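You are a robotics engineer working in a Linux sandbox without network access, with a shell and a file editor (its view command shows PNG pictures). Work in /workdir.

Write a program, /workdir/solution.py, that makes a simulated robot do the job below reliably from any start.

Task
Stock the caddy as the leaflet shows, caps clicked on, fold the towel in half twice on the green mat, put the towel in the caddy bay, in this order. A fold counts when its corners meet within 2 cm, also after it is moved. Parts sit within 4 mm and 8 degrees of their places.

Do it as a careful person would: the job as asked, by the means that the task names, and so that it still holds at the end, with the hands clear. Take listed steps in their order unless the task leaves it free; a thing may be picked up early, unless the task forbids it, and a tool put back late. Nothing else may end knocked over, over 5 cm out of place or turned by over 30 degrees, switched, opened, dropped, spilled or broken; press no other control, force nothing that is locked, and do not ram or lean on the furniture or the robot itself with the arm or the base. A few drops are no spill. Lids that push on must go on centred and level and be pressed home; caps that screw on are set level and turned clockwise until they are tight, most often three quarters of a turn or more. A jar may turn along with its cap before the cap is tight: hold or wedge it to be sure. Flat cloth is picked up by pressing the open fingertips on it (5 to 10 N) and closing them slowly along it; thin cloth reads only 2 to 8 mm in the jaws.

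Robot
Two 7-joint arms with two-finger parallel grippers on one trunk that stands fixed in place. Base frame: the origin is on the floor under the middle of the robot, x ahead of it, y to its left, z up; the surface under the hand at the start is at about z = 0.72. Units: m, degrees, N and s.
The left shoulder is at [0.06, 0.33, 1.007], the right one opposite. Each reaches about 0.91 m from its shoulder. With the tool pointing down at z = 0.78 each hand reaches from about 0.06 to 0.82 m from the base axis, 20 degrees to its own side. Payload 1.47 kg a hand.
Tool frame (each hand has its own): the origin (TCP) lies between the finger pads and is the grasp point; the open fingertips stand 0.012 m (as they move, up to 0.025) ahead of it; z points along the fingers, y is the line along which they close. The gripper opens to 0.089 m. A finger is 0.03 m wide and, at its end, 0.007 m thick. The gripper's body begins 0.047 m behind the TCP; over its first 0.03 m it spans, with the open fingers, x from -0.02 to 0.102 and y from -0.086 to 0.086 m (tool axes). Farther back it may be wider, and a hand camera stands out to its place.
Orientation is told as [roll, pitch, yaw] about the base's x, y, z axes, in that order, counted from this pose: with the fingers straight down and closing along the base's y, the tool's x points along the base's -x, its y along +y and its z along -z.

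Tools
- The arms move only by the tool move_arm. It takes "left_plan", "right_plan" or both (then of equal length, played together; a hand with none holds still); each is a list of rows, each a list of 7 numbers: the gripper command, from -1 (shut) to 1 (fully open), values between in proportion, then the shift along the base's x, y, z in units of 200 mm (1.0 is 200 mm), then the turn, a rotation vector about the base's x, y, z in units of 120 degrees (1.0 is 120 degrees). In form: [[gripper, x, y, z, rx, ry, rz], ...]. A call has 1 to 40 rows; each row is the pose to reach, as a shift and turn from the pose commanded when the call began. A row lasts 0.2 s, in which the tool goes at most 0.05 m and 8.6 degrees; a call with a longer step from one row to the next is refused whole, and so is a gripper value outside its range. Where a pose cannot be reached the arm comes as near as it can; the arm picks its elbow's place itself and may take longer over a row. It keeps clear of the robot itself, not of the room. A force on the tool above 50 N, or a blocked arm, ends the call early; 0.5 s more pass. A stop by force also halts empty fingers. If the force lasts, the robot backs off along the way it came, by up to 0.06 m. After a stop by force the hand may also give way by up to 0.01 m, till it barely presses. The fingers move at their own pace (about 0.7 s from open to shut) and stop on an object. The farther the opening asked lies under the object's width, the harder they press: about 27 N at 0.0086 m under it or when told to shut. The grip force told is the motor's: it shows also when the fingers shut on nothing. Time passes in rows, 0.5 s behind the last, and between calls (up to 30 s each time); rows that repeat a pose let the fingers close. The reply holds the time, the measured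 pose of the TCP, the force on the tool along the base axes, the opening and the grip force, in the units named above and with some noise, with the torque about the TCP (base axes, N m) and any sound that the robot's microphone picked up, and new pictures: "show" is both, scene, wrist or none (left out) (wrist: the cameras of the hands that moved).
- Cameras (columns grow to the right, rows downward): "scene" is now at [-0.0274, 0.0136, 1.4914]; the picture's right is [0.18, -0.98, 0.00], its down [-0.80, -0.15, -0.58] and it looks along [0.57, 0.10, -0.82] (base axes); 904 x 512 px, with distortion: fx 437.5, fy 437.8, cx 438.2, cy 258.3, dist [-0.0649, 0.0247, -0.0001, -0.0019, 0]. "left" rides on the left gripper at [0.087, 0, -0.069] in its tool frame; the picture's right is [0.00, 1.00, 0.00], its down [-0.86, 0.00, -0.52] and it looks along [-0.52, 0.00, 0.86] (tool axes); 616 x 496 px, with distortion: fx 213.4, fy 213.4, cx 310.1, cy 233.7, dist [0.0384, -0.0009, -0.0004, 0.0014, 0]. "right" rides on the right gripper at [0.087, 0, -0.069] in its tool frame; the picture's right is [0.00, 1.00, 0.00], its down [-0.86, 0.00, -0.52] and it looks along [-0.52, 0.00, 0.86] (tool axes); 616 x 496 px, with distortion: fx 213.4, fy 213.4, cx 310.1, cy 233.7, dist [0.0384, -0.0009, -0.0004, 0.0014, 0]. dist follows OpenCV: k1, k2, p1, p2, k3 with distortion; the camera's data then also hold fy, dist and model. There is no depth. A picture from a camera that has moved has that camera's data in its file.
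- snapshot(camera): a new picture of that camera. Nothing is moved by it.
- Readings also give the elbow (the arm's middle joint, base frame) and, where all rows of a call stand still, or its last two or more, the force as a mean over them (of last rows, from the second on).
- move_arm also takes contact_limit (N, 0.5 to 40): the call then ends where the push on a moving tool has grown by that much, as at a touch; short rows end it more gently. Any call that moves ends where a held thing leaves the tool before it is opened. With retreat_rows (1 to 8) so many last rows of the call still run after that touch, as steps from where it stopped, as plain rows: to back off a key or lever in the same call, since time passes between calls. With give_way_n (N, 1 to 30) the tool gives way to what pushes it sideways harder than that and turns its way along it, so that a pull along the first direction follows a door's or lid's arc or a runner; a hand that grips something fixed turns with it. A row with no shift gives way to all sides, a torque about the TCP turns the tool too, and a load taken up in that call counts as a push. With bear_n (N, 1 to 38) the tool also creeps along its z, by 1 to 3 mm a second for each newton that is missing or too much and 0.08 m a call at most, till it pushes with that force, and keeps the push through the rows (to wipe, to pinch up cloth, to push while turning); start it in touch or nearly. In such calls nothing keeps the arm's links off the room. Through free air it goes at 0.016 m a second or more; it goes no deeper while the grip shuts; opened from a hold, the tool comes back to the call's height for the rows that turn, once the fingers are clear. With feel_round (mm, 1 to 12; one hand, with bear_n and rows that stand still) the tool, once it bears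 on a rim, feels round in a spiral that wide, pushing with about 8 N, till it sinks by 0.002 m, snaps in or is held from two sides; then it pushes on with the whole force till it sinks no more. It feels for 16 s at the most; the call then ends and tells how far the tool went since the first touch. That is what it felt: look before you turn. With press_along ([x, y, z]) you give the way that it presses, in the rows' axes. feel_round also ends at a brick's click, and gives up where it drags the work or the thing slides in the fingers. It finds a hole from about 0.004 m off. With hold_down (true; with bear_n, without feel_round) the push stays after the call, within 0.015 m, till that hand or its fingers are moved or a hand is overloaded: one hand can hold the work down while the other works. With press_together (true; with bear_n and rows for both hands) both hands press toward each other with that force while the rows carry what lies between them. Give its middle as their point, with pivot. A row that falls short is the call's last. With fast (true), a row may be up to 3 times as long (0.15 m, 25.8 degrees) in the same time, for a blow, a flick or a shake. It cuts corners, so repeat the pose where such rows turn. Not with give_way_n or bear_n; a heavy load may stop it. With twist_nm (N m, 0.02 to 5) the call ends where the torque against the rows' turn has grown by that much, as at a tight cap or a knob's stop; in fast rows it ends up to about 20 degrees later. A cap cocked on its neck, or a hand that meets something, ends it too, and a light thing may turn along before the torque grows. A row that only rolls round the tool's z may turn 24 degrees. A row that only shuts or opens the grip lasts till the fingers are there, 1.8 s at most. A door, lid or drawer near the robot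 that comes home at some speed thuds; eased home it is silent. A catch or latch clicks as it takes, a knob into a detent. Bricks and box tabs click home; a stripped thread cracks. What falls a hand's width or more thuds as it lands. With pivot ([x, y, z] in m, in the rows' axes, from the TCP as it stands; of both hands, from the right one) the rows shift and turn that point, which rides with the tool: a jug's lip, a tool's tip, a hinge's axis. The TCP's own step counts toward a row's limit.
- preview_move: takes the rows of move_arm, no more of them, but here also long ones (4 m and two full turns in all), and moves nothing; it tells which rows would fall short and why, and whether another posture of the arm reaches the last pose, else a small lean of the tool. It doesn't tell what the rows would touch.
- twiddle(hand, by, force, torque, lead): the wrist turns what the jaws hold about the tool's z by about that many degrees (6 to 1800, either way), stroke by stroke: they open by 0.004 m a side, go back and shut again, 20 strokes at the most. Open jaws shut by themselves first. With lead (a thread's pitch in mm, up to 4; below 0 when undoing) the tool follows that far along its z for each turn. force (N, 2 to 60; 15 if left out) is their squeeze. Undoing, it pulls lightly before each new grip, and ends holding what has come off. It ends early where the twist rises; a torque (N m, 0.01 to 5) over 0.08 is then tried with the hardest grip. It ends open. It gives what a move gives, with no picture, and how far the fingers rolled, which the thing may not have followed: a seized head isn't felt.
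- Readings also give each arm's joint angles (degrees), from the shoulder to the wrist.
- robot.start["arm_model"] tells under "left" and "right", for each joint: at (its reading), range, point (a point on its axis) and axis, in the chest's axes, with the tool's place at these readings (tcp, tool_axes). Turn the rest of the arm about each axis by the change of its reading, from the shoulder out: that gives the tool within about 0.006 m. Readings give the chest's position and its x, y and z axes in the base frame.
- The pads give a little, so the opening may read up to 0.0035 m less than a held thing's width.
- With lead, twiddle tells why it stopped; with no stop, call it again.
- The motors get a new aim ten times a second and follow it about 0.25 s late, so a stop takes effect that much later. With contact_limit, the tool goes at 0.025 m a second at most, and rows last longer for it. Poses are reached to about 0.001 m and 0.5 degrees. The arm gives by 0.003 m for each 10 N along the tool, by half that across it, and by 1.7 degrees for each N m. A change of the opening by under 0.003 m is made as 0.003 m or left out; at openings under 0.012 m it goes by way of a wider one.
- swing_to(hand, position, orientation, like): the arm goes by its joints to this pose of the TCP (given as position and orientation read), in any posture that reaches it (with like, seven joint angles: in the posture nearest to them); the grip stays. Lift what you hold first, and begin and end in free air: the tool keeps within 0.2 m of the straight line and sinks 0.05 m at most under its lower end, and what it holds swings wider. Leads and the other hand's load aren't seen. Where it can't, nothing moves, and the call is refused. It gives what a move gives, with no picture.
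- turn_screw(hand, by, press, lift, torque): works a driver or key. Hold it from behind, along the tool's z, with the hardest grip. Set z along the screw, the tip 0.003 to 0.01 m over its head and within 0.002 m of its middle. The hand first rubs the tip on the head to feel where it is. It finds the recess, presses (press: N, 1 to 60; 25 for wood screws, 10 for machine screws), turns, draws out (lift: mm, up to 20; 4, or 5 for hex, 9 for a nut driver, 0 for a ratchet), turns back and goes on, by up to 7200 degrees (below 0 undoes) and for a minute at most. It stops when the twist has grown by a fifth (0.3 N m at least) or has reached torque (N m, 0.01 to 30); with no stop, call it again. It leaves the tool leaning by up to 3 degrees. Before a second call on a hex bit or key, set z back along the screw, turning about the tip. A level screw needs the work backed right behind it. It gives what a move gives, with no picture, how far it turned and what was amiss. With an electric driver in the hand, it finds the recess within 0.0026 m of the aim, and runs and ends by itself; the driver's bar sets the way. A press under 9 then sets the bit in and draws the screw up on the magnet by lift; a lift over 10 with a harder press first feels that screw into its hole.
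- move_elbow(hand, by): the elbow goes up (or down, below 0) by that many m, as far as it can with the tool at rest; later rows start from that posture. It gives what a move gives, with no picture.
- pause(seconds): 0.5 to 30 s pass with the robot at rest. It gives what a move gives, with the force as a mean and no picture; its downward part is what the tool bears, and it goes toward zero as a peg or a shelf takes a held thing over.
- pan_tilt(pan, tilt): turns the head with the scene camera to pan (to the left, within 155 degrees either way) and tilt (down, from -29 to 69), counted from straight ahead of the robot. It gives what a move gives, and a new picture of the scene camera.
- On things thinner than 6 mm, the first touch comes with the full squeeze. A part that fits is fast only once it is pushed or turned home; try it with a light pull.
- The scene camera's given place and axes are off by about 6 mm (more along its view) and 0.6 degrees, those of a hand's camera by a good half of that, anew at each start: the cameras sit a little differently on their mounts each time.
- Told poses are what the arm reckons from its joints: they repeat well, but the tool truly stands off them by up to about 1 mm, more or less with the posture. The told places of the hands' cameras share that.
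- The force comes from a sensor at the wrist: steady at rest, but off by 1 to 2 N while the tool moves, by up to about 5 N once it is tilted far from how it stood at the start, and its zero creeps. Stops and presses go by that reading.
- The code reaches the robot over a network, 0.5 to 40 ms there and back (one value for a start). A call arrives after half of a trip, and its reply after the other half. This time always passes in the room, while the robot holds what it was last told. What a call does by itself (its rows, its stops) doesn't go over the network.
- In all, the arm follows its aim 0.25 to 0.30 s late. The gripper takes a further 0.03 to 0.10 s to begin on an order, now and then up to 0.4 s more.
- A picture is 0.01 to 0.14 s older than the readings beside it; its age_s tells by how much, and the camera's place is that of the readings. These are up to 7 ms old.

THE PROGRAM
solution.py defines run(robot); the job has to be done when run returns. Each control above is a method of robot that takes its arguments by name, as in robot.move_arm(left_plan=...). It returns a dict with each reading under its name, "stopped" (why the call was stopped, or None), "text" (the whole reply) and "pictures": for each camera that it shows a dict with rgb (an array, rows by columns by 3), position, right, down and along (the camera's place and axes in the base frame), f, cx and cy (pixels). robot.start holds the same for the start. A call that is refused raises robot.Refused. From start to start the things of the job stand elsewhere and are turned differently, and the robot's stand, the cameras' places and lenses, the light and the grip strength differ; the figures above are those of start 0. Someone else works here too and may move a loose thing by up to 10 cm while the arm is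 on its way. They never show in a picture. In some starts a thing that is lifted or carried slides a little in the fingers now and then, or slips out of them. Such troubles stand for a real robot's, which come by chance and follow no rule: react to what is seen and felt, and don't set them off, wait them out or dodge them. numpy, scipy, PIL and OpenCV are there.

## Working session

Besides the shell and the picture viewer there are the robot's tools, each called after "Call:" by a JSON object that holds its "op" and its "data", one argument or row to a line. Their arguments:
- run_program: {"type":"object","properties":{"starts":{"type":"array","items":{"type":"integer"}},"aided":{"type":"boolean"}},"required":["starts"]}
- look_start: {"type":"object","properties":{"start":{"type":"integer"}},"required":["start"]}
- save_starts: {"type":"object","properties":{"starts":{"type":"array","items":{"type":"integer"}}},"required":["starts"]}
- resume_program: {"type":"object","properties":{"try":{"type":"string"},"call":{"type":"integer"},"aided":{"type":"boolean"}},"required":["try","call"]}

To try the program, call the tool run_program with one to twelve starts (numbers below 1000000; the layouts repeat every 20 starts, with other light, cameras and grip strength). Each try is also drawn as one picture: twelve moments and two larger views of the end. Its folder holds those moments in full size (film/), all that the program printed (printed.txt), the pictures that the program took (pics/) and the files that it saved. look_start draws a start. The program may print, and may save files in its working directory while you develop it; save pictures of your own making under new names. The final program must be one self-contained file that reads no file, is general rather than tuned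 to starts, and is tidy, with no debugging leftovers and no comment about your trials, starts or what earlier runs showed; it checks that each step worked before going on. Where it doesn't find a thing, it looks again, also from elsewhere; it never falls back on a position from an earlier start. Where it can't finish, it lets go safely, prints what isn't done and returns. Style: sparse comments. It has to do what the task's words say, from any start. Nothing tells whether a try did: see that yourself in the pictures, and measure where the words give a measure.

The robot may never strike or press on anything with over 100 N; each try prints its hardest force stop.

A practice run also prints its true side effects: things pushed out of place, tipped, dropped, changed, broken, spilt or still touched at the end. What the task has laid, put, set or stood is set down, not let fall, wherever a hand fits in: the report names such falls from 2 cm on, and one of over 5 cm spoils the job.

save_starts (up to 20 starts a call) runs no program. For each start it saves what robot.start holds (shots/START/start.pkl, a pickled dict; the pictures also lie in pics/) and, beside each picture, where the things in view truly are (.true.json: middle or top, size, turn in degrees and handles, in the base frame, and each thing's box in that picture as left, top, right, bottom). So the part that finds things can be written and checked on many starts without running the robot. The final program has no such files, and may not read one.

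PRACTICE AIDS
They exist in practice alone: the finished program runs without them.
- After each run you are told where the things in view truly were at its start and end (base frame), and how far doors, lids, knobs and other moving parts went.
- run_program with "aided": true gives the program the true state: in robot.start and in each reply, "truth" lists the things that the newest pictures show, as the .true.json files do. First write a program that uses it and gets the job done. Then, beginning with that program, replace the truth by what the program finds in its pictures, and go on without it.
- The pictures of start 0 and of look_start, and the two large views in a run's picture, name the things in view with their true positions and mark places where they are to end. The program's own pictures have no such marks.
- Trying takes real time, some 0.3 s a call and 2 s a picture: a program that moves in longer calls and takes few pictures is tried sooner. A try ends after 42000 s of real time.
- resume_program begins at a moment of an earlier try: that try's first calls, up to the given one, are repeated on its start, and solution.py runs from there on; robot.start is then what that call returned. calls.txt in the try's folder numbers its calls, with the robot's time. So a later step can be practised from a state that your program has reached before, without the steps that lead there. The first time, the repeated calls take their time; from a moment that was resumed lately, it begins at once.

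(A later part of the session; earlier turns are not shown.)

Call:
{"op": "run_program", "data": {
  "starts": [280,281,282,283,284,285,286,287,288,290,291,297],
  "aided": true
}}

```text
start 280: the program ran to its end; ended at 853 s after 470 calls; force stops 0; side effects: none; picture: runs/050_start280/film.png
truly, at the start (base frame, m): cleaning caddy middle [0.64, -0.042, 0.738], turned -91.0 degrees; air duster can middle [0.457, 0.109, 0.8], turned -141.0 degrees; wipes pot middle [0.469, -0.127, 0.761], turned 5.0 degrees; blue spray bottle middle [0.367, 0.034, 0.772], turned 158.0 degrees; green spray bottle middle [0.481, 0.011, 0.772], turned -17.0 degrees; swab tube middle [0.387, 0.1, 0.759], turned 162.0 degrees; keyboard brush middle [0.346, -0.156, 0.76], turned -71.0 degrees; label remover bottle middle [0.323, 0.108, 0.757], turned -101.0 degrees; blue spray cap middle [0.344, -0.104, 0.733], turned 50.0 degrees; green spray cap middle [0.372, -0.278, 0.733], turned -128.0 degrees; red spray cap middle [0.436, -0.066, 0.733], turned -24.0 degrees; teal pot lid middle [0.408, -0.209, 0.728], turned 98.0 degrees; towel middle [0.52, 0.37, 0.741], its own corners [[0.562, 0.407, 0.723], [0.575, 0.302, 0.741], [0.547, 0.266, 0.723], [0.405, 0.326, 0.723]], 25% lying open; green mat top [0.56, 0.35, 0.722], turned -90.0 degrees; caddy bay top [0.64, 0.028, 0.725], turned -91.0 degrees
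truly, at the end (base frame, m): cleaning caddy middle [0.64, -0.042, 0.738], turned -91.0 degrees; air duster can middle [0.711, -0.111, 0.805], turned -142.0 degrees; wipes pot middle [0.71, -0.181, 0.766], turned 6.0 degrees; blue spray bottle middle [0.64, -0.111, 0.777], turned 130.0 degrees; green spray bottle middle [0.639, -0.18, 0.777], turned -18.0 degrees; swab tube middle [0.568, -0.098, 0.764], turned 162.0 degrees; keyboard brush middle [0.568, -0.145, 0.765], turned -72.0 degrees; label remover bottle middle [0.568, -0.191, 0.762], turned -105.0 degrees; blue spray cap middle [0.64, -0.111, 0.821], turned 2.0 degrees; green spray cap middle [0.639, -0.18, 0.821], turned -127.0 degrees; red spray cap middle [0.711, -0.111, 0.878], turned -27.0 degrees; teal pot lid middle [0.71, -0.181, 0.804], turned 97.0 degrees; towel middle [0.651, 0.016, 0.733], its own corners [[0.605, 0.113, 0.727], [0.618, 0.111, 0.726], [0.62, 0.103, 0.726], [0.604, 0.116, 0.727]], 23% lying open; green mat top [0.56, 0.35, 0.722], turned -90.0 degrees; caddy bay top [0.641, 0.028, 0.725], turned -91.0 degrees
Looking again: the blue bottle did not go in.
Looking again: the fingers did not get all layers.
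Looking again: the fingers did not get all layers.

start 281: the program ran to its end; ended at 999 s after 527 calls; force stops 0; side effects: kit swabs on the floor; kit towel is still touched; picture: runs/050_start281/film.png
truly, at the start (base frame, m): cleaning caddy middle [0.688, -0.146, 0.738], turned -92.0 degrees; air duster can middle [0.489, 0.053, 0.8], turned -48.0 degrees; wipes pot middle [0.478, -0.197, 0.761], turned 5.0 degrees; blue spray bottle middle [0.466, -0.106, 0.772], turned 170.0 degrees; green spray bottle middle [0.515, -0.035, 0.772], turned 105.0 degrees; swab tube middle [0.454, -0.033, 0.759], turned -104.0 degrees; keyboard brush middle [0.376, -0.101, 0.76], turned -109.0 degrees; label remover bottle middle [0.381, 0.051, 0.757], turned -56.0 degrees; blue spray cap middle [0.405, -0.231, 0.733], turned 77.0 degrees; green spray cap middle [0.384, -0.161, 0.733], turned -41.0 degrees; red spray cap middle [0.402, -0.306, 0.733], turned -13.0 degrees; teal pot lid middle [0.52, -0.3, 0.728], turned -87.0 degrees; towel middle [0.614, 0.317, 0.738], its own corners [[0.626, 0.364, 0.723], [0.71, 0.255, 0.723], [0.718, 0.245, 0.723], [0.47, 0.278, 0.723]], 31% lying open; green mat top [0.61, 0.3, 0.722], turned -90.0 degrees; caddy bay top [0.69, -0.076, 0.725], turned -92.0 degrees
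truly, at the end (base frame, m): cleaning caddy middle [0.688, -0.146, 0.738], turned -92.0 degrees; air duster can middle [0.757, -0.217, 0.805], turned -48.0 degrees; wipes pot middle [0.754, -0.289, 0.766], turned 6.0 degrees; blue spray bottle middle [0.687, -0.215, 0.777], turned 170.0 degrees; green spray bottle middle [0.684, -0.285, 0.777], turned 105.0 degrees; swab tube middle [0.258, -0.14, 0.014], turned 132.0 degrees; keyboard brush middle [0.615, -0.248, 0.765], turned -109.0 degrees; label remover bottle middle [0.614, -0.292, 0.762], turned -56.0 degrees; blue spray cap middle [0.687, -0.215, 0.821], turned 77.0 degrees; green spray cap middle [0.684, -0.285, 0.821], turned -43.0 degrees; red spray cap middle [0.757, -0.217, 0.878], turned -42.0 degrees; teal pot lid middle [0.754, -0.289, 0.804], turned -71.0 degrees; towel middle [0.517, 0.358, 0.734], its own corners [[0.546, 0.468, 0.77], [0.55, 0.46, 0.741], [0.542, 0.468, 0.723], [0.533, 0.271, 0.726]], 26% lying open; green mat top [0.61, 0.3, 0.722], turned -90.0 degrees; caddy bay top [0.69, -0.076, 0.725], turned -92.0 degrees
Looking again: the swab tube slipped out.
FAILED the swab tube was not found

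start 282: the program ran to its end; ended at 872 s after 457 calls; force stops 0; side effects: kit towel is still touched; picture: runs/050_start282/film.png
truly, at the start (base frame, m): cleaning caddy middle [0.645, -0.17, 0.738], turned -88.0 degrees; air duster can middle [0.42, 0.004, 0.8], turned -12.0 degrees; wipes pot middle [0.436, -0.22, 0.761], turned 5.0 degrees; blue spray bottle middle [0.393, -0.152, 0.772], turned -2.0 degrees; green spray bottle middle [0.479, -0.127, 0.772], turned -2.0 degrees; swab tube middle [0.351, -0.301, 0.759], turned 92.0 degrees; keyboard brush middle [0.384, -0.356, 0.76], turned -135.0 degrees; label remover bottle middle [0.39, -0.065, 0.757], turned 38.0 degrees; blue spray cap middle [0.34, -0.101, 0.733], turned 177.0 degrees; green spray cap middle [0.37, -0.242, 0.733], turned -146.0 degrees; red spray cap middle [0.327, -0.353, 0.733], turned -12.0 degrees; teal pot lid middle [0.472, -0.326, 0.728], turned -70.0 degrees; towel middle [0.505, 0.295, 0.74], its own corners [[0.535, 0.346, 0.723], [0.598, 0.261, 0.76], [0.581, 0.204, 0.723], [0.371, 0.29, 0.723]], 30% lying open; green mat top [0.56, 0.25, 0.722], turned -90.0 degrees; caddy bay top [0.643, -0.1, 0.725], turned -88.0 degrees
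truly, at the end (base frame, m): cleaning caddy middle [0.644, -0.17, 0.738], turned -88.0 degrees; air duster can middle [0.719, -0.235, 0.805], turned -13.0 degrees; wipes pot middle [0.72, -0.307, 0.766], turned 5.0 degrees; blue spray bottle middle [0.646, -0.238, 0.777], turned -1.0 degrees; green spray bottle middle [0.649, -0.308, 0.777], turned -2.0 degrees; swab tube middle [0.576, -0.228, 0.764], turned 107.0 degrees; keyboard brush middle [0.577, -0.275, 0.765], turned -135.0 degrees; label remover bottle middle [0.579, -0.321, 0.762], turned 38.0 degrees; blue spray cap middle [0.646, -0.238, 0.821], turned 178.0 degrees; green spray cap middle [0.649, -0.308, 0.821], turned -147.0 degrees; red spray cap middle [0.719, -0.235, 0.878], turned 62.0 degrees; teal pot lid middle [0.72, -0.307, 0.804], turned -69.0 degrees; towel middle [0.615, 0.292, 0.734], its own corners [[0.688, 0.377, 0.723], [0.66, 0.382, 0.723], [0.51, 0.147, 0.747], [0.517, 0.188, 0.765]], 38% lying open; green mat top [0.56, 0.25, 0.722], turned -90.0 degrees; caddy bay top [0.642, -0.1, 0.725], turned -88.0 degrees
Looking again: no corner of the towel came free.

start 283: the program ran to its end; ended at 642 s after 357 calls; force stops 0; side effects: none; picture: runs/050_start283/film.png
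truly, at the start (base frame, m): cleaning caddy middle [0.641, -0.196, 0.738], turned -93.0 degrees; air duster can middle [0.468, -0.001, 0.8], turned 73.0 degrees; wipes pot middle [0.439, -0.258, 0.761], turned 18.0 degrees; blue spray bottle middle [0.473, -0.161, 0.772], turned -34.0 degrees; green spray bottle middle [0.407, -0.075, 0.772], turned 11.0 degrees; swab tube middle [0.347, -0.109, 0.759], turned -91.0 degrees; keyboard brush middle [0.395, -0.354, 0.76], turned -154.0 degrees; label remover bottle middle [0.465, -0.101, 0.757], turned 14.0 degrees; blue spray cap middle [0.333, -0.241, 0.733], turned 173.0 degrees; green spray cap middle [0.455, -0.341, 0.733], turned 17.0 degrees; red spray cap middle [0.407, -0.164, 0.733], turned -59.0 degrees; teal pot lid middle [0.332, -0.345, 0.728], turned -174.0 degrees; towel middle [0.565, 0.224, 0.74], its own corners [[0.59, 0.273, 0.723], [0.652, 0.198, 0.754], [0.633, 0.128, 0.723], [0.428, 0.217, 0.723]], 29% lying open; green mat top [0.56, 0.25, 0.722], turned -90.0 degrees; caddy bay top [0.645, -0.126, 0.725], turned -93.0 degrees
truly, at the end (base frame, m): cleaning caddy middle [0.641, -0.196, 0.738], turned -93.0 degrees; air duster can middle [0.709, -0.268, 0.805], turned 73.0 degrees; wipes pot middle [0.704, -0.339, 0.766], turned 19.0 degrees; blue spray bottle middle [0.637, -0.264, 0.777], turned -34.0 degrees; green spray bottle middle [0.633, -0.334, 0.777], turned 11.0 degrees; swab tube middle [0.568, -0.249, 0.764], turned -90.0 degrees; keyboard brush middle [0.565, -0.294, 0.765], turned -154.0 degrees; label remover bottle middle [0.563, -0.341, 0.762], turned 14.0 degrees; blue spray cap middle [0.637, -0.264, 0.821], turned 174.0 degrees; green spray cap middle [0.633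, -0.335, 0.821], turned 17.0 degrees; red spray cap middle [0.709, -0.268, 0.878], turned -52.0 degrees; teal pot lid middle [0.704, -0.339, 0.804], turned 155.0 degrees; towel middle [0.665, -0.13, 0.733], its own corners [[0.611, -0.032, 0.73], [0.62, -0.042, 0.726], [0.624, -0.04, 0.727], [0.605, -0.043, 0.727]], 24% lying open; green mat top [0.56, 0.25, 0.722], turned -90.0 degrees; caddy bay top [0.645, -0.126, 0.725], turned -93.0 degrees

start 284: the program ran to its end; ended at 1111 s after 589 calls; force stops 0; side effects: none; picture: runs/050_start284/film.png
truly, at the start (base frame, m): cleaning caddy middle [0.712, -0.107, 0.738], turned -90.0 degrees; air duster can middle [0.504, 0.025, 0.8], turned -10.0 degrees; wipes pot middle [0.51, -0.196, 0.761], turned 1.0 degrees; blue spray bottle middle [0.426, -0.161, 0.772], turned 122.0 degrees; green spray bottle middle [0.491, -0.116, 0.772], turned -172.0 degrees; swab tube middle [0.429, 0.027, 0.759], turned 146.0 degrees; keyboard brush middle [0.558, -0.055, 0.76], turned -102.0 degrees; label remover bottle middle [0.433, -0.075, 0.757], turned -59.0 degrees; blue spray cap middle [0.378, 0.045, 0.733], turned -86.0 degrees; green spray cap middle [0.376, -0.075, 0.733], turned 171.0 degrees; red spray cap middle [0.404, -0.221, 0.733], turned 87.0 degrees; teal pot lid middle [0.417, -0.298, 0.728], turned -109.0 degrees; towel middle [0.621, 0.333, 0.74], its own corners [[0.655, 0.371, 0.723], [0.702, 0.286, 0.728], [0.678, 0.247, 0.726], [0.483, 0.344, 0.723]], 30% lying open; green mat top [0.61, 0.3, 0.722], turned -90.0 degrees; caddy bay top [0.712, -0.037, 0.725], turned -90.0 degrees
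truly, at the end (base frame, m): cleaning caddy middle [0.712, -0.108, 0.738], turned -90.0 degrees; air duster can middle [0.785, -0.176, 0.805], turned -10.0 degrees; wipes pot middle [0.785, -0.247, 0.766], turned 1.0 degrees; blue spray bottle middle [0.713, -0.177, 0.777], turned 122.0 degrees; green spray bottle middle [0.712, -0.246, 0.777], turned -172.0 degrees; swab tube middle [0.642, -0.164, 0.764], turned 146.0 degrees; keyboard brush middle [0.642, -0.21, 0.765], turned -102.0 degrees; label remover bottle middle [0.642, -0.256, 0.762], turned -59.0 degrees; blue spray cap middle [0.713, -0.177, 0.821], turned -88.0 degrees; green spray cap middle [0.712, -0.246, 0.821], turned 172.0 degrees; red spray cap middle [0.785, -0.176, 0.878], turned 59.0 degrees; teal pot lid middle [0.785, -0.247, 0.804], turned -109.0 degrees; towel middle [0.724, -0.039, 0.734], its own corners [[0.683, 0.047, 0.726], [0.681, 0.05, 0.726], [0.66, 0.059, 0.738], [0.687, 0.024, 0.734]], 24% lying open; green mat top [0.61, 0.3, 0.722], turned -90.0 degrees; caddy bay top [0.712, -0.038, 0.725], turned -90.0 degrees
Looking again: a hand did not get there.
Looking again: the towel is not where it was.
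Looking again: the fingers did not get all layers.

start 285: the program ran to its end; ended at 650 s after 360 calls; force stops 0; side effects: none; picture: runs/050_start285/film.png
truly, at the start (base frame, m): cleaning caddy middle [0.7, -0.185, 0.738], turned -89.0 degrees; air duster can middle [0.458, -0.03, 0.8], turned -7.0 degrees; wipes pot middle [0.449, -0.215, 0.761], turned -173.0 degrees; blue spray bottle middle [0.54, -0.165, 0.772], turned -4.0 degrees; green spray bottle middle [0.473, -0.101, 0.772], turned 92.0 degrees; swab tube middle [0.428, -0.155, 0.759], turned -88.0 degrees; keyboard brush middle [0.49, -0.297, 0.76], turned 47.0 degrees; label remover bottle middle [0.39, -0.03, 0.757], turned 13.0 degrees; blue spray cap middle [0.523, -0.03, 0.733], turned -146.0 degrees; green spray cap middle [0.517, -0.238, 0.733], turned 106.0 degrees; red spray cap middle [0.408, -0.314, 0.733], turned -41.0 degrees; teal pot lid middle [0.49, -0.371, 0.728], turned 178.0 degrees; towel middle [0.615, 0.231, 0.74], its own corners [[0.645, 0.286, 0.723], [0.687, 0.172, 0.748], [0.696, 0.148, 0.723], [0.453, 0.239, 0.723]], 32% lying open; green mat top [0.61, 0.25, 0.722], turned -90.0 degrees; caddy bay top [0.699, -0.115, 0.725], turned -89.0 degrees
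truly, at the end (base frame, m): cleaning caddy middle [0.7, -0.184, 0.738], turned -89.0 degrees; air duster can middle [0.773, -0.251, 0.805], turned -7.0 degrees; wipes pot middle [0.772, -0.323, 0.766], turned -172.0 degrees; blue spray bottle middle [0.701, -0.254, 0.777], turned -4.0 degrees; green spray bottle middle [0.702, -0.323, 0.777], turned 92.0 degrees; swab tube middle [0.631, -0.243, 0.764], turned -88.0 degrees; keyboard brush middle [0.631, -0.289, 0.765], turned 47.0 degrees; label remover bottle middle [0.632, -0.334, 0.762], turned 13.0 degrees; blue spray cap middle [0.701, -0.254, 0.821], turned -153.0 degrees; green spray cap middle [0.702, -0.323, 0.821], turned 75.0 degrees; red spray cap middle [0.773, -0.251, 0.878], turned -70.0 degrees; teal pot lid middle [0.772, -0.323, 0.804], turned 178.0 degrees; towel middle [0.711, -0.114, 0.733], its own corners [[0.645, -0.03, 0.748], [0.654, -0.044, 0.728], [0.648, -0.04, 0.726], [0.646, -0.044, 0.726]], 24% lying open; green mat top [0.61, 0.25, 0.722], turned -90.0 degrees; caddy bay top [0.699, -0.114, 0.725], turned -89.0 degrees
Looking again: a hand did not get there.

start 286: the program ran to its end; ended at 853 s after 460 calls; force stops 0; side effects: kit towel is still touched; picture: runs/050_start286/film.png
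truly, at the start (base frame, m): cleaning caddy middle [0.735, -0.253, 0.738], turned -86.0 degrees; air duster can middle [0.465, -0.091, 0.8], turned 73.0 degrees; wipes pot middle [0.559, -0.374, 0.761], turned -7.0 degrees; blue spray bottle middle [0.554, -0.262, 0.772], turned -156.0 degrees; green spray bottle middle [0.55, -0.121, 0.772], turned -168.0 degrees; swab tube middle [0.481, -0.355, 0.759], turned -14.0 degrees; keyboard brush middle [0.423, -0.186, 0.76], turned -38.0 degrees; label remover bottle middle [0.487, -0.176, 0.757], turned -178.0 degrees; blue spray cap middle [0.555, -0.185, 0.733], turned 131.0 degrees; green spray cap middle [0.489, -0.267, 0.733], turned -48.0 degrees; red spray cap middle [0.446, -0.414, 0.733], turned -52.0 degrees; teal pot lid middle [0.557, -0.458, 0.728], turned -10.0 degrees; towel middle [0.63, 0.098, 0.74], its own corners [[0.65, 0.141, 0.723], [0.716, 0.068, 0.752], [0.704, 0.002, 0.723], [0.507, 0.107, 0.723]], 29% lying open; green mat top [0.66, 0.15, 0.722], turned -90.0 degrees; caddy bay top [0.729, -0.184, 0.725], turned -86.0 degrees
truly, at the end (base frame, m): cleaning caddy middle [0.736, -0.254, 0.738], turned -86.0 degrees; air duster can middle [0.812, -0.317, 0.805], turned 99.0 degrees; wipes pot middle [0.818, -0.387, 0.766], turned -7.0 degrees; blue spray bottle middle [0.741, -0.322, 0.777], turned -156.0 degrees; green spray bottle middle [0.746, -0.392, 0.777], turned -168.0 degrees; swab tube middle [0.669, -0.315, 0.764], turned -14.0 degrees; keyboard brush middle [0.673, -0.362, 0.765], turned -38.0 degrees; label remover bottle middle [0.676, -0.408, 0.762], turned -177.0 degrees; blue spray cap middle [0.741, -0.322, 0.821], turned 130.0 degrees; green spray cap middle [0.746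, -0.392, 0.821], turned -49.0 degrees; red spray cap middle [0.812, -0.317, 0.878], turned -59.0 degrees; teal pot lid middle [0.818, -0.387, 0.804], turned -10.0 degrees; towel middle [0.629, 0.098, 0.742], its own corners [[0.65, 0.141, 0.723], [0.716, 0.068, 0.751], [0.702, -0.002, 0.723], [0.514, 0.093, 0.742]], 26% lying open; green mat top [0.66, 0.15, 0.722], turned -90.0 degrees; caddy bay top [0.731, -0.184, 0.725], turned -86.0 degrees
Looking again: the can slipped out.
Looking again: the can slipped out.
Looking again: the can slipped out.
Looking again: the can slipped out.
Looking again: the can slipped out.
Looking again: the can slipped out.
Looking again: the green cap is not where it was.

start 287: the program ran to its end; ended at 966 s after 527 calls; force stops 0; side effects: none; picture: runs/050_start287/film.png
truly, at the start (base frame, m): cleaning caddy middle [0.694, -0.186, 0.738], turned -93.0 degrees; air duster can middle [0.514, -0.044, 0.8], turned -14.0 degrees; wipes pot middle [0.498, -0.289, 0.761], turned -5.0 degrees; blue spray bottle middle [0.427, -0.218, 0.772], turned 80.0 degrees; green spray bottle middle [0.452, -0.132, 0.772], turned 78.0 degrees; swab tube middle [0.519, -0.204, 0.759], turned 115.0 degrees; keyboard brush middle [0.381, -0.153, 0.76], turned -125.0 degrees; label remover bottle middle [0.42, 0.007, 0.757], turned 17.0 degrees; blue spray cap middle [0.43, -0.053, 0.733], turned -65.0 degrees; green spray cap middle [0.379, -0.075, 0.733], turned 72.0 degrees; red spray cap middle [0.4, -0.333, 0.733], turned -71.0 degrees; teal pot lid middle [0.501, -0.373, 0.728], turned 121.0 degrees; towel middle [0.593, 0.273, 0.74], its own corners [[0.629, 0.301, 0.723], [0.66, 0.211, 0.732], [0.618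, 0.169, 0.723], [0.485, 0.355, 0.723]], 29% lying open; green mat top [0.61, 0.25, 0.722], turned -90.0 degrees; caddy bay top [0.698, -0.116, 0.725], turned -93.0 degrees
truly, at the end (base frame, m): cleaning caddy middle [0.694, -0.186, 0.738], turned -93.0 degrees; air duster can middle [0.763, -0.257, 0.805], turned -15.0 degrees; wipes pot middle [0.759, -0.329, 0.766], turned -5.0 degrees; blue spray bottle middle [0.691, -0.255, 0.777], turned 80.0 degrees; green spray bottle middle [0.688, -0.325, 0.777], turned 78.0 degrees; swab tube middle [0.621, -0.24, 0.764], turned 114.0 degrees; keyboard brush middle [0.619, -0.285, 0.765], turned -125.0 degrees; label remover bottle middle [0.617, -0.332, 0.762], turned 17.0 degrees; blue spray cap middle [0.691, -0.255, 0.821], turned -83.0 degrees; green spray cap middle [0.688, -0.325, 0.821], turned -68.0 degrees; red spray cap middle [0.763, -0.257, 0.878], turned -100.0 degrees; teal pot lid middle [0.759, -0.329, 0.804], turned 122.0 degrees; towel middle [0.701, -0.123, 0.734], its own corners [[0.647, -0.028, 0.735], [0.678, -0.04, 0.727], [0.668, -0.035, 0.726], [0.646, -0.027, 0.729]], 23% lying open; green mat top [0.61, 0.25, 0.722], turned -90.0 degrees; caddy bay top [0.698, -0.116, 0.725], turned -93.0 degrees
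Looking again: the fingers touched something on the way to the pot.
Looking again: the green cap slipped out.
Looking again: the green cap did not go in.
Looking again: the green cap did not go in.
Looking again: a hand did not get there.

start 288: the program ran to its end; ended at 884 s after 492 calls; force stops 0; side effects: kit towel is still touched; picture: runs/050_start288/film.png
truly, at the start (base frame, m): cleaning caddy middle [0.638, -0.165, 0.738], turned -88.0 degrees; air duster can middle [0.377, 0.002, 0.8], turned 124.0 degrees; wipes pot middle [0.443, -0.32, 0.761], turned -26.0 degrees; blue spray bottle middle [0.433, -0.203, 0.772], turned 13.0 degrees; green spray bottle middle [0.388, -0.142, 0.772], turned -102.0 degrees; swab tube middle [0.328, -0.196, 0.759], turned 0.0 degrees; keyboard brush middle [0.343, -0.383, 0.76], turned -32.0 degrees; label remover bottle middle [0.464, -0.116, 0.757], turned -108.0 degrees; blue spray cap middle [0.468, -0.065, 0.733], turned -107.0 degrees; green spray cap middle [0.326, -0.141, 0.733], turned -110.0 degrees; red spray cap middle [0.469, 0.011, 0.733], turned -165.0 degrees; teal pot lid middle [0.35, -0.312, 0.728], turned -27.0 degrees; towel middle [0.502, 0.231, 0.74], its own corners [[0.535, 0.274, 0.723], [0.56, 0.139, 0.723], [0.549, 0.127, 0.723], [0.354, 0.28, 0.723]], 31% lying open; green mat top [0.56, 0.25, 0.722], turned -90.0 degrees; caddy bay top [0.635, -0.095, 0.725], turned -88.0 degrees
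truly, at the end (base frame, m): cleaning caddy middle [0.638, -0.164, 0.738], turned -88.0 degrees; air duster can middle [0.713, -0.23, 0.805], turned 126.0 degrees; wipes pot middle [0.714, -0.301, 0.766], turned -26.0 degrees; blue spray bottle middle [0.641, -0.232, 0.777], turned 13.0 degrees; green spray bottle middle [0.644, -0.303, 0.777], turned -101.0 degrees; swab tube middle [0.569, -0.224, 0.764], turned 1.0 degrees; keyboard brush middle [0.571, -0.271, 0.765], turned -33.0 degrees; label remover bottle middle [0.574, -0.315, 0.762], turned -108.0 degrees; blue spray cap middle [0.641, -0.232, 0.821], turned -139.0 degrees; green spray cap middle [0.644, -0.303, 0.821], turned -148.0 degrees; red spray cap middle [0.713, -0.229, 0.878], turned -163.0 degrees; teal pot lid middle [0.714, -0.301, 0.804], turned -27.0 degrees; towel middle [0.503, 0.241, 0.728], its own corners [[0.502, 0.401, 0.765], [0.633, 0.173, 0.736], [0.645, 0.155, 0.724], [0.489, 0.389, 0.734]], 47% lying open; green mat top [0.56, 0.25, 0.722], turned -90.0 degrees; caddy bay top [0.635, -0.094, 0.725], turned -88.0 degrees

start 290: the program ran to its end; ended at 823 s after 444 calls; force stops 0; side effects: kit towel is still touched; picture: runs/050_start290/film.png
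truly, at the start (base frame, m): cleaning caddy middle [0.755, -0.104, 0.738], turned -89.0 degrees; air duster can middle [0.54, 0.046, 0.8], turned -5.0 degrees; wipes pot middle [0.565, -0.176, 0.761], turned -11.0 degrees; blue spray bottle middle [0.568, -0.1, 0.772], turned -2.0 degrees; green spray bottle middle [0.56, -0.028, 0.772], turned -45.0 degrees; swab tube middle [0.438, -0.042, 0.759], turned 131.0 degrees; keyboard brush middle [0.481, -0.299, 0.76], turned 176.0 degrees; label remover bottle middle [0.469, 0.014, 0.757], turned 67.0 degrees; blue spray cap middle [0.5, -0.192, 0.733], turned 155.0 degrees; green spray cap middle [0.487, -0.121, 0.733], turned -139.0 degrees; red spray cap middle [0.43, -0.222, 0.733], turned -71.0 degrees; teal pot lid middle [0.544, -0.27, 0.728], turned -122.0 degrees; towel middle [0.651, 0.348, 0.741], its own corners [[0.686, 0.389, 0.723], [0.717, 0.287, 0.736], [0.708, 0.254, 0.723], [0.525, 0.357, 0.723]], 28% lying open; green mat top [0.66, 0.3, 0.722], turned -90.0 degrees; caddy bay top [0.753, -0.034, 0.725], turned -89.0 degrees
truly, at the end (base frame, m): cleaning caddy middle [0.755, -0.104, 0.738], turned -88.0 degrees; air duster can middle [0.829, -0.17, 0.805], turned -3.0 degrees; wipes pot middle [0.831, -0.242, 0.766], turned -11.0 degrees; blue spray bottle middle [0.756, -0.173, 0.777], turned -2.0 degrees; green spray bottle middle [0.759, -0.243, 0.777], turned -60.0 degrees; swab tube middle [0.686, -0.164, 0.764], turned 131.0 degrees; keyboard brush middle [0.688, -0.21, 0.765], turned 177.0 degrees; label remover bottle middle [0.689, -0.255, 0.762], turned 67.0 degrees; blue spray cap middle [0.756, -0.173, 0.821], turned 155.0 degrees; green spray cap middle [0.759, -0.243,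 0.821], turned -139.0 degrees; red spray cap middle [0.829, -0.17, 0.878], turned -70.0 degrees; teal pot lid middle [0.831, -0.242, 0.804], turned 162.0 degrees; towel middle [0.735, 0.357, 0.742], its own corners [[0.687, 0.299, 0.723], [0.872, 0.448, 0.724], [0.832, 0.455, 0.731], [0.687, 0.288, 0.743]], 25% lying open; green mat top [0.66, 0.3, 0.722], turned -90.0 degrees; caddy bay top [0.753, -0.034, 0.725], turned -88.0 degrees
Looking again: the blue cap is not where it was.
Looking again: no corner of the towel came free.

start 291: the program ran to its end; ended at 680 s after 378 calls; force stops 0; side effects: none; picture: runs/050_start291/film.png
truly, at the start (base frame, m): cleaning caddy middle [0.648, -0.208, 0.738], turned -92.0 degrees; air duster can middle [0.444, -0.073, 0.8], turned 5.0 degrees; wipes pot middle [0.465, -0.314, 0.761], turned 143.0 degrees; blue spray bottle middle [0.389, -0.174, 0.772], turned 22.0 degrees; green spray bottle middle [0.466, -0.202, 0.772], turned -15.0 degrees; swab tube middle [0.411, -0.233, 0.759], turned -4.0 degrees; keyboard brush middle [0.387, -0.323, 0.76], turned -53.0 degrees; label remover bottle middle [0.459, -0.138, 0.757], turned -73.0 degrees; blue spray cap middle [0.348, -0.09, 0.733], turned 55.0 degrees; green spray cap middle [0.335, -0.405, 0.733], turned -4.0 degrees; red spray cap middle [0.347, -0.239, 0.733], turned 142.0 degrees; teal pot lid middle [0.43, -0.395, 0.728], turned 97.0 degrees; towel middle [0.527, 0.119, 0.74], its own corners [[0.548, 0.159, 0.723], [0.592, 0.056, 0.742], [0.606, 0.028, 0.729], [0.427, 0.14, 0.723]], 27% lying open; green mat top [0.56, 0.2, 0.722], turned -90.0 degrees; caddy bay top [0.65, -0.138, 0.725], turned -92.0 degrees
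truly, at the end (base frame, m): cleaning caddy middle [0.648, -0.208, 0.738], turned -92.0 degrees; air duster can middle [0.718, -0.278, 0.805], turned 6.0 degrees; wipes pot middle [0.714, -0.349, 0.766], turned 143.0 degrees; blue spray bottle middle [0.646, -0.277, 0.777], turned 22.0 degrees; green spray bottle middle [0.643, -0.346, 0.777], turned -15.0 degrees; swab tube middle [0.575, -0.263, 0.764], turned -4.0 degrees; keyboard brush middle [0.574, -0.31, 0.765], turned -53.0 degrees; label remover bottle middle [0.574, -0.355, 0.762], turned -72.0 degrees; blue spray cap middle [0.646, -0.277, 0.821], turned 54.0 degrees; green spray cap middle [0.643, -0.346, 0.821], turned -3.0 degrees; red spray cap middle [0.718, -0.278, 0.878], turned 60.0 degrees; teal pot lid middle [0.714, -0.349, 0.804], turned 82.0 degrees; towel middle [0.663, -0.152, 0.732], its own corners [[0.627, -0.047, 0.726], [0.61, -0.062, 0.726], [0.625, -0.063, 0.727], [0.609, -0.06, 0.728]], 25% lying open; green mat top [0.56, 0.2, 0.722], turned -90.0 degrees; caddy bay top [0.65, -0.138, 0.725], turned -92.0 degrees

start 297: the program ran to its end; ended at 992 s after 548 calls; force stops 0; side effects: kit towel is still touched; picture: runs/050_start297/film.png
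truly, at the start (base frame, m): cleaning caddy middle [0.645, -0.308, 0.738], turned -89.0 degrees; air duster can middle [0.463, -0.149, 0.8], turned -7.0 degrees; wipes pot middle [0.468, -0.441, 0.761], turned -11.0 degrees; blue spray bottle middle [0.362, -0.391, 0.772], turned -86.0 degrees; green spray bottle middle [0.481, -0.323, 0.772], turned 175.0 degrees; swab tube middle [0.335, -0.276, 0.759], turned -61.0 degrees; keyboard brush middle [0.399, -0.442, 0.76], turned 94.0 degrees; label remover bottle middle [0.469, -0.215, 0.757], turned 117.0 degrees; blue spray cap middle [0.431, -0.516, 0.733], turned 69.0 degrees; green spray cap middle [0.359, -0.176, 0.733], turned -107.0 degrees; red spray cap middle [0.407, -0.326, 0.733], turned -163.0 degrees; teal pot lid middle [0.335, -0.48, 0.728], turned -79.0 degrees; towel middle [0.571, 0.037, 0.741], its own corners [[0.601, 0.079, 0.723], [0.619, -0.04, 0.736], [0.638, -0.054, 0.723], [0.43, 0.056, 0.723]], 30% lying open; green mat top [0.56, 0.1, 0.722], turned -90.0 degrees; caddy bay top [0.644, -0.238, 0.725], turned -89.0 degrees
truly, at the end (base frame, m): cleaning caddy middle [0.646, -0.308, 0.738], turned -89.0 degrees; air duster can middle [0.72, -0.374, 0.805], turned -7.0 degrees; wipes pot middle [0.719, -0.445, 0.766], turned -11.0 degrees; blue spray bottle middle [0.647, -0.376, 0.777], turned -41.0 degrees; green spray bottle middle [0.649, -0.446, 0.777], turned 178.0 degrees; swab tube middle [0.577, -0.366, 0.764], turned -46.0 degrees; keyboard brush middle [0.577, -0.412, 0.765], turned 100.0 degrees; label remover bottle middle [0.579, -0.457, 0.762], turned 117.0 degrees; blue spray cap middle [0.647, -0.376, 0.821], turned 65.0 degrees; green spray cap middle [0.649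, -0.446, 0.821], turned -109.0 degrees; red spray cap middle [0.72, -0.374, 0.878], turned 174.0 degrees; teal pot lid middle [0.719, -0.445, 0.804], turned -79.0 degrees; towel middle [0.54, 0.099, 0.728], its own corners [[0.675, -0.022, 0.752], [0.712, 0.19, 0.733], [0.393, 0.267, 0.731], [0.358, 0.012, 0.735]], 81% lying open; green mat top [0.56, 0.1, 0.722], turned -90.0 degrees; caddy bay top [0.644, -0.238, 0.725], turned -89.0 degrees; leaflet middle [0.948, -0.268, 0.853], turned -82.0 degrees
Looking again: the towel was moved.
```

```bash
cd /workdir && for s in 280 281 282 283 284 285; do echo "== $s"; grep -E "STOCKED|STEP|EVEN|hem |SQUARE|gathered|hang|released|BAY|MISSED|DONE|END|FAILED|!!|DIST" runs/050_start$s/log.txt | sed -E 's/true \[\[.*\]\] open/open/' | cut -c1-190; done
```

```text
== 280
MISSED the blue bottle did not go in
STOCKED 389.5
STEP 417.6 folds 0
   open 0.25 top 0.792 DIST [49, 107, 142, 154, 173, 177]
   !! 519.2 ['stopped in row 2 (left hand): the held thing left the tool; the commanded pose is now the measured one'] [[11, 15, 2, 141, 124, 2, -129]]
STEP 560.0 folds 0
   open 0.95 top 0.737 DIST [285, 298, 344, 345, 445, 457]
STEP 605.9 folds 1
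   open 0.53 top 0.736 DIST [15, 27, 298, 298, 299, 301]
   EVEN 612.9 seen [18, 30] -2 true [[15, 2], [27, 2]] z [3, 6, 6, 7]
   EVEN 624.1 seen [4, 7] 3 true [[1, 5], [6, 4]] z [3, 2, 1, 2]
   hem 653.9 [2, 6, 263, 265, 269, 270] z [1, 3, 25, 24] [0.0032, 0.002] {}
STEP 678.8 folds 2
   open 0.26 top 0.748 DIST [6, 13, 15, 17, 17, 18]
   SQUARE 683.7 plies [[-5, 1], [-2, 4], [-16, -3]] z [1, 3, 17, 9] max 18 seen top [-18, -3] corner [0, -3] lowest [-1, -2]
   SQUARE 693.5 plies [[0, 1], [7, 6], [-2, -2]] z [1, 3, 17, 12] max 18 seen top [-4, -3] corner [9, -3] lowest [-1, -2]
   gathered 710.7 [7, 14, 24, 27, 31, 32] z [4, 10, 33, 36] [0.0112, 0.0075] {'length': 0.179}
MISSED 727.9 the fingers did not get all layers
STEP 733.0 folds 2
   open 0.25 top 0.744 DIST [2, 9, 11, 13, 13, 14]
   SQUARE 738.7 plies [[-1, -2], [12, 0], [2, -10]] z [1, 2, 6, 5] max 14 seen top [2, -11] corner [12, -11] lowest [8, -12]
   gathered 757.2 [5, 10, 18, 19, 23, 24] z [8, 13, 31, 31] [0.0127, 0.0085] {'length': 0.169}
MISSED 775.8 the fingers did not get all layers
STEP 779.5 folds 2
   open 0.25 top 0.744 DIST [3, 8, 10, 12, 13, 13]
   SQUARE 784.4 plies [[-2, -2], [9, 1], [0, -8]] z [1, 2, 8, 7] max 13 seen top [-1, -10] corner [9, -10] lowest [9, -15]
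   SQUARE 794.2 plies [[-1, -4], [9, -4], [3, -12]] z [1, 1, 7, 7] max 14 seen top [3, -12] corner [10, -12] lowest [9, -13]
   gathered 811.1 [7, 11, 15, 15, 19, 28] z [1, 9, 15, 27] [0.0064, 0.0081] {'length': 0.169}
   hang 817.8 [6, 14, 15, 18, 19, 32] z [144, 154, 159, 172] [0.0064, 0.0075] {'drop': 0.116}
   released 826.1 [3, 8, 14, 16, 18, 20] z [4, 4, 5, 6] [0.0452, 0.0449] {}
STEP 840.9 folds 2
   open 0.23 top 0.769 DIST [3, 8, 13, 15, 18, 21]
   BAY 847.2 plies [[3, -8], [16, -8], [17, -11]] z [4, 4, 5, 5] max 21 seen top [19, -12] corner [19, -12] lowest 
DONE
END 852.8
   open 0.23 top 0.769 DIST [3, 8, 13, 15, 18, 21]
== 281
   !! 293.7 ['heard: thud', 'stopped in row 12 (right hand): the held thing left the tool; the commanded pose is now the measured one'] [[20, 22, -2, 110, 1, 48, 77]]
MISSED the swab tube slipped out
   !! 298.8 ['heard: thud'] [[11, -11, -8, 131, -2, 60, -41]]
FAILED the swab tube was not found
STOCKED 366.7
STEP 398.9 folds 0
   open 0.31 top 0.775 DIST [13, 138, 150, 178, 241, 250]
STEP 544.2 folds 0
   open 0.92 top 0.739 DIST [270, 297, 337, 351, 437, 453]
   !! 585.7 ['stopped in row 1 (left hand): the held thing left the tool; the commanded pose is now the measured one'] [[70, 43, -43, 113, 5, 34, 91]]
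   !! 611.8 ['stopped in row 2 (right hand): the held thing left the tool; the commanded pose is now the measured one'] [[56, 46, -1, 97, -28, 15, 44]]
STEP 688.6 folds 0
   open 0.91 top 0.744 DIST [249, 282, 305, 353, 394, 447]
   !! 701.5 ['stopped in row 3 (left hand): the held thing left the tool; the commanded pose is now the measured one'] [[-16, 6, 35, 155, -79, 22, 119]]
STEP 852.0 folds 0
   open 0.94 top 0.738 DIST [273, 273, 340, 343, 422, 452]
STEP 895.3 folds 1
   open 0.47 top 0.753 DIST [14, 18, 267, 276, 280, 290]
   EVEN 903.8 seen [-3, 14] 12 true [[-15, 11], [-3, 14]] z [2, 4, 1, 4]
   EVEN 915.0 seen [-11, 2] 1 true [[-10, 3], [-15, 16]] z [2, 1, 1, 5]
   EVEN 924.9 seen [6, 2] -2 true [[2, 1], [-16, 15]] z [4, 1, 1, 4]
   hem 953.3 [4, 33, 259, 260, 272, 274] z [1, 4, 25, 5] [0.0096, 0.0036] {}
STEP 980.6 folds 2
   open 0.28 top 0.757 DIST [2, 8, 9, 200, 201, 203]
FAILED time
END 999.3
   open 0.26 top 0.773 DIST [21, 30, 47, 190, 197, 202]
== 282
STOCKED 299.7
STEP 330.2 folds 0
   open 0.3 top 0.776 DIST [70, 112, 149, 173, 227, 232]
   !! 409.2 ['stopped in row 3 (right hand): the held thing left the tool; the commanded pose is now the measured one'] [[62, 38, -7, 111, -35, 10, 57]]
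STEP 478.4 folds 0
   open 0.95 top 0.731 DIST [275, 298, 346, 351, 443, 458]
STEP 524.9 folds 1
   open 0.51 top 0.746 DIST [21, 33, 280, 295, 295, 309]
   EVEN 533.5 seen [32, -3] -16 true [[30, -14], [-13, -15]] z [1, 8, 1, 1]
   EVEN 545.4 seen [7, -11] -12 true [[6, -1], [-8, -8]] z [2, 10, 1, 1]
   EVEN 556.3 seen [4, 19] -1 true [[3, 9], [13, 9]] z [3, 6, 1, 5]
   EVEN 568.1 seen [4, 2] 7 true [[2, 8], [-2, 7]] z [3, 5, 1, 4]
   hem 596.1 [8, 32, 257, 265, 282, 290] z [1, 3, 23, 4] [0.0024, 0.0024] {}
STEP 623.1 folds 2
   open 0.27 top 0.765 DIST [7, 29, 35, 179, 195, 202]
   SQUARE 628.1 plies [[-6, 3], [-27, 2], [-168, 112]] z [1, 3, 23, 9] max 202 seen top [1, -3] corner [1, -3] lowest [1, -1]
   gathered 646.3 [10, 12, 13, 157, 162, 168] z [9, 18, 18, 17] [0.0049, 0.0073] {'length': 0.184}
   hang 653.4 [12, 14, 14, 171, 175, 180] z [157, 161, 156, 51] [0.0038, 0.0059] {'drop': 0.124}
   released 661.1 [9, 15, 23, 191, 192, 196] z [4, 6, 16, 4] [0.0448, 0.0451] {}
STEP 676.5 folds 2
   open 0.25 top 0.759 DIST [9, 16, 21, 188, 191, 197]
MISSED 840.9 no corner of the towel came free
STEP 851.2 folds 0
   open 0.41 top 0.752 DIST [28, 39, 256, 268, 282, 294]
FAILED time
END 872.2
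   open 0.38 top 0.772 DIST [28, 45, 245, 258, 280, 292]
== 283
STOCKED 292.9
STEP 323.0 folds 0
   open 0.29 top 0.776 DIST [79, 102, 151, 171, 223, 227]
   !! 333.5 ['stopped in row 2 (left hand): the held thing left the tool; the commanded pose is now the measured one'] [[-112, -21, 131, 159, -17, -16, 44]]
   !! 361.2 ['stopped in row 2 (left hand): the held thing left the tool; the commanded pose is now the measured one'] [[1, 18, 28, 140, -73, 32, 127]]
STEP 458.5 folds 0
   open 0.96 top 0.737 DIST [277, 299, 340, 352, 447, 453]
STEP 502.0 folds 1
   open 0.51 top 0.737 DIST [9, 12, 290, 295, 296, 301]
   EVEN 509.9 seen [-3, -3] 3 true [[-8, 5], [-2, 6]] z [1, 11, 1, 1]
   EVEN 520.7 seen [4, 7] -1 true [[-3, 2], [6, 5]] z [1, 11, 1, 1]
   hem 548.9 [3, 9, 264, 266, 267, 268] z [1, 1, 27, 18] [0.0064, 0.0048] {}
STEP 577.6 folds 2
   open 0.26 top 0.743 DIST [3, 10, 11, 12, 13, 14]
   SQUARE 582.6 plies [[-3, -2], [5, 4], [-8, -2]] z [1, 2, 9, 12] max 14 seen top [-7, 0] corner [4, -3] lowest [-2, -2]
   gathered 599.3 [7, 18, 22, 43, 44, 50] z [4, 10, 22, 50] [0.008, 0.0076] {'length': 0.175}
   hang 607.3 [5, 29, 30, 32, 46, 51] z [142, 145, 174, 184] [0.0068, 0.0068] {'drop': 0.12}
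   released 615.0 [5, 12, 14, 14, 16, 19] z [4, 5, 7, 10] [0.0448, 0.0448] {}
STEP 630.0 folds 2
   open 0.24 top 0.751 DIST [5, 13, 14, 15, 16, 19]
   BAY 635.9 plies [[-4, -3], [15, 4], [11, -8]] z [4, 5, 5, 8] max 19 seen top [9, -8] corner [13, -8] lowest 
DONE
END 641.9
   open 0.24 top 0.751 DIST [5, 13, 14, 15, 16, 19]
== 284
STOCKED 304.8
STEP 334.0 folds 0
   open 0.3 top 0.777 DIST [46, 97, 126, 174, 218, 227]
   !! 343.3 ['stopped in row 3 (left hand): the held thing left the tool; the commanded pose is now the measured one'] [[3, 18, 2, 138, 115, 2, -120]]
   !! 402.6 ['stopped in row 2 (right hand): the held thing left the tool; the commanded pose is now the measured one'] [[39, 47, 2, 96, 18, 14, -31]]
STEP 473.5 folds 0
   open 0.81 top 0.749 DIST [269, 277, 290, 331, 401, 424]
   !! 553.6 ['right hand out of reach, approached as far as the arm can: row 5 (row 5: the arm would meet the other arm; short by 0.028 m and 2.0 degrees)'] [[54, 29, 4, 99, -22, 32, 42]]
MISSED 553.6 a hand did not get there
   !! 554.4 ['right hand out of reach, approached as far as the arm can: row 1 (row 1: the arm would meet the other arm; short by 0.032 m and 2.0 degrees)'] [[54, 28, 4, 98, -22, 33, 41]]
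STEP 571.9 folds 0
   open 0.21 top 0.772 DIST [36, 101, 111, 206, 214, 216]
   !! 581.4 ['stopped in row 2 (left hand): the held thing left the tool; the commanded pose is now the measured one'] [[12, 29, -15, 126, -52, 6, 78]]
MISSED 675.7 the towel is not where it was
STEP 692.1 folds 0
   open 0.17 top 0.768 DIST [58, 69, 71, 122, 157, 180]
STEP 846.4 folds 0
   open 0.88 top 0.741 DIST [255, 280, 327, 341, 414, 440]
   !! 865.3 ['stopped in row 3 (left hand): the held thing left the tool; the commanded pose is now the measured one'] [[-40, 49, 31, 90, -3, 60, -123], [23, 52, 26, 92, -21, 19, -15]]
STEP 884.9 folds 1
   open 0.49 top 0.747 DIST [18, 27, 266, 276, 289, 298]
   EVEN 892.7 seen [3, -3] -33 true [[-13, -10], [2, -23]] z [9, 25, 15, 10]
   EVEN 902.7 seen [2, 10] 14 true [[-10, 8], [13, -2]] z [11, 27, 16, 6]
   EVEN 913.0 seen [2, 1] -8 true [[-13, 2], [5, -11]] z [9, 24, 16, 9]
   EVEN 923.2 seen [2, 5] 4 true [[-10, 6], [9, -8]] z [8, 25, 14, 9]
   hem 947.0 [13, 17, 244, 245, 248, 249] z [15, 9, 50, 37] [0.0077, 0.0018] {}
STEP 976.0 folds 2
   open 0.25 top 0.752 DIST [12, 13, 15, 18, 19, 28]
   SQUARE 980.7 plies [[0, -11], [17, -7], [-9, -11]] z [6, 1, 1, 11] max 28 seen top [-12, -6] corner [17, -13] lowest [13, -11]
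   SQUARE 990.4 plies [[6, -9], [16, -6], [14, -10]] z [9, 1, 1, 22] max 22 seen top [18, -8] corner [18, -13] lowest [12, -11]
   SQUARE 1000.0 plies [[1, -7], [11, -11], [4, -14]] z [10, 1, 2, 21] max 21 seen top [3, -13] corner [14, -13] lowest [13, -10]
   gathered 1017.0 [20, 25, 29, 41, 44, 54] z [7, 6, 4, 43] [0.0053, 0.0123] {'length': 0.187}
MISSED 1035.8 the fingers did not get all layers
STEP 1039.5 folds 2
   open 0.24 top 0.746 DIST [9, 14, 17, 22, 28, 30]
   SQUARE 1044.3 plies [[5, -21], [14, -23], [15, -24]] z [5, 1, 1, 15] max 30 seen top [15, -21] corner [15, -26] lowest [33, -20]
   SQUARE 1054.0 plies [[12, -20], [14, -21], [23, -22]] z [6, 1, 1, 19] max 34 seen top [23, -19] corner [23, -24] lowest [33, -18]
   gathered 1069.9 [9, 27, 33, 36, 37, 37] z [26, 14, 9, 39] [0.0077, 0.0091] {'length': 0.18}
   hang 1077.2 [5, 26, 31, 34, 35, 39] z [171, 150, 145, 179] [0.0073, 0.0077] {'drop': 0.092}
   released 1085.3 [6, 24, 27, 27, 32, 40] z [19, 4, 4, 19] [0.0451, 0.0448] {}
STEP 1099.9 folds 2
   open 0.24 top 0.751 DIST [4, 25, 26, 28, 29, 44]
   BAY 1105.5 plies [[8, -22], [10, -25], [33, -30]] z [12, 4, 4, 16] max 44 seen top [35, -28] corner [35, -30] lowest 
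DONE
END 1111.2
   open 0.24 top 0.751 DIST [4, 25, 26, 28, 29, 44]
== 285
STOCKED 290.9
STEP 319.2 folds 0
   open 0.32 top 0.778 DIST [36, 124, 147, 198, 245, 259]
   !! 388.9 ['stopped in row 2 (right hand): the held thing left the tool; the commanded pose is now the measured one'] [[50, 41, 0, 106, -35, 12, 49]]
STEP 459.4 folds 0
   open 0.96 top 0.733 DIST [278, 299, 342, 348, 449, 450]
STEP 504.4 folds 1
   open 0.51 top 0.747 DIST [19, 24, 277, 293, 294, 310]
   EVEN 512.1 seen [29, -3] -19 true [[18, -16], [-8, -17]] z [1, 3, 1, 4]
   EVEN 522.8 seen [6, 6] -10 true [[-5, -1], [-4, -9]] z [1, 5, 1, 5]
   EVEN 534.8 seen [4, 6] 2 true [[-8, 5], [-3, -1]] z [1, 5, 2, 4]
   hem 563.6 [9, 13, 256, 258, 259, 261] z [2, 1, 40, 30] [0.004, 0.0067] {}
STEP 590.5 folds 2
   open 0.26 top 0.75 DIST [5, 6, 8, 8, 8, 11]
   SQUARE 595.4 plies [[-3, -8], [4, -4], [-2, -10]] z [1, 1, 4, 5] max 11 seen top [-2, -11] corner [4, -11] lowest [2, -10]
   gathered 611.8 [6, 7, 12, 13, 17, 21] z [17, 20, 17, 32] [0.0073, 0.0067] {'length': 0.172}
   hang 619.6 [9, 9, 14, 32, 40, 45] z [145, 146, 155, 182] [0.0053, 0.0027] {'drop': 0.128}
MISSED 628.2 a hand did not get there
STEP 636.4 folds 2
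   open 0.24 top 0.755 DIST [4, 7, 8, 24, 26, 26]
   BAY 643.1 plies [[6, -4], [8, -1], [8, -15]] z [6, 4, 4, 26] max 26 seen top [6, -14] corner [7, -14] lowest 
DONE
END 649.9
   open 0.24 top 0.755 DIST [4, 7, 8, 24, 26, 26]
```

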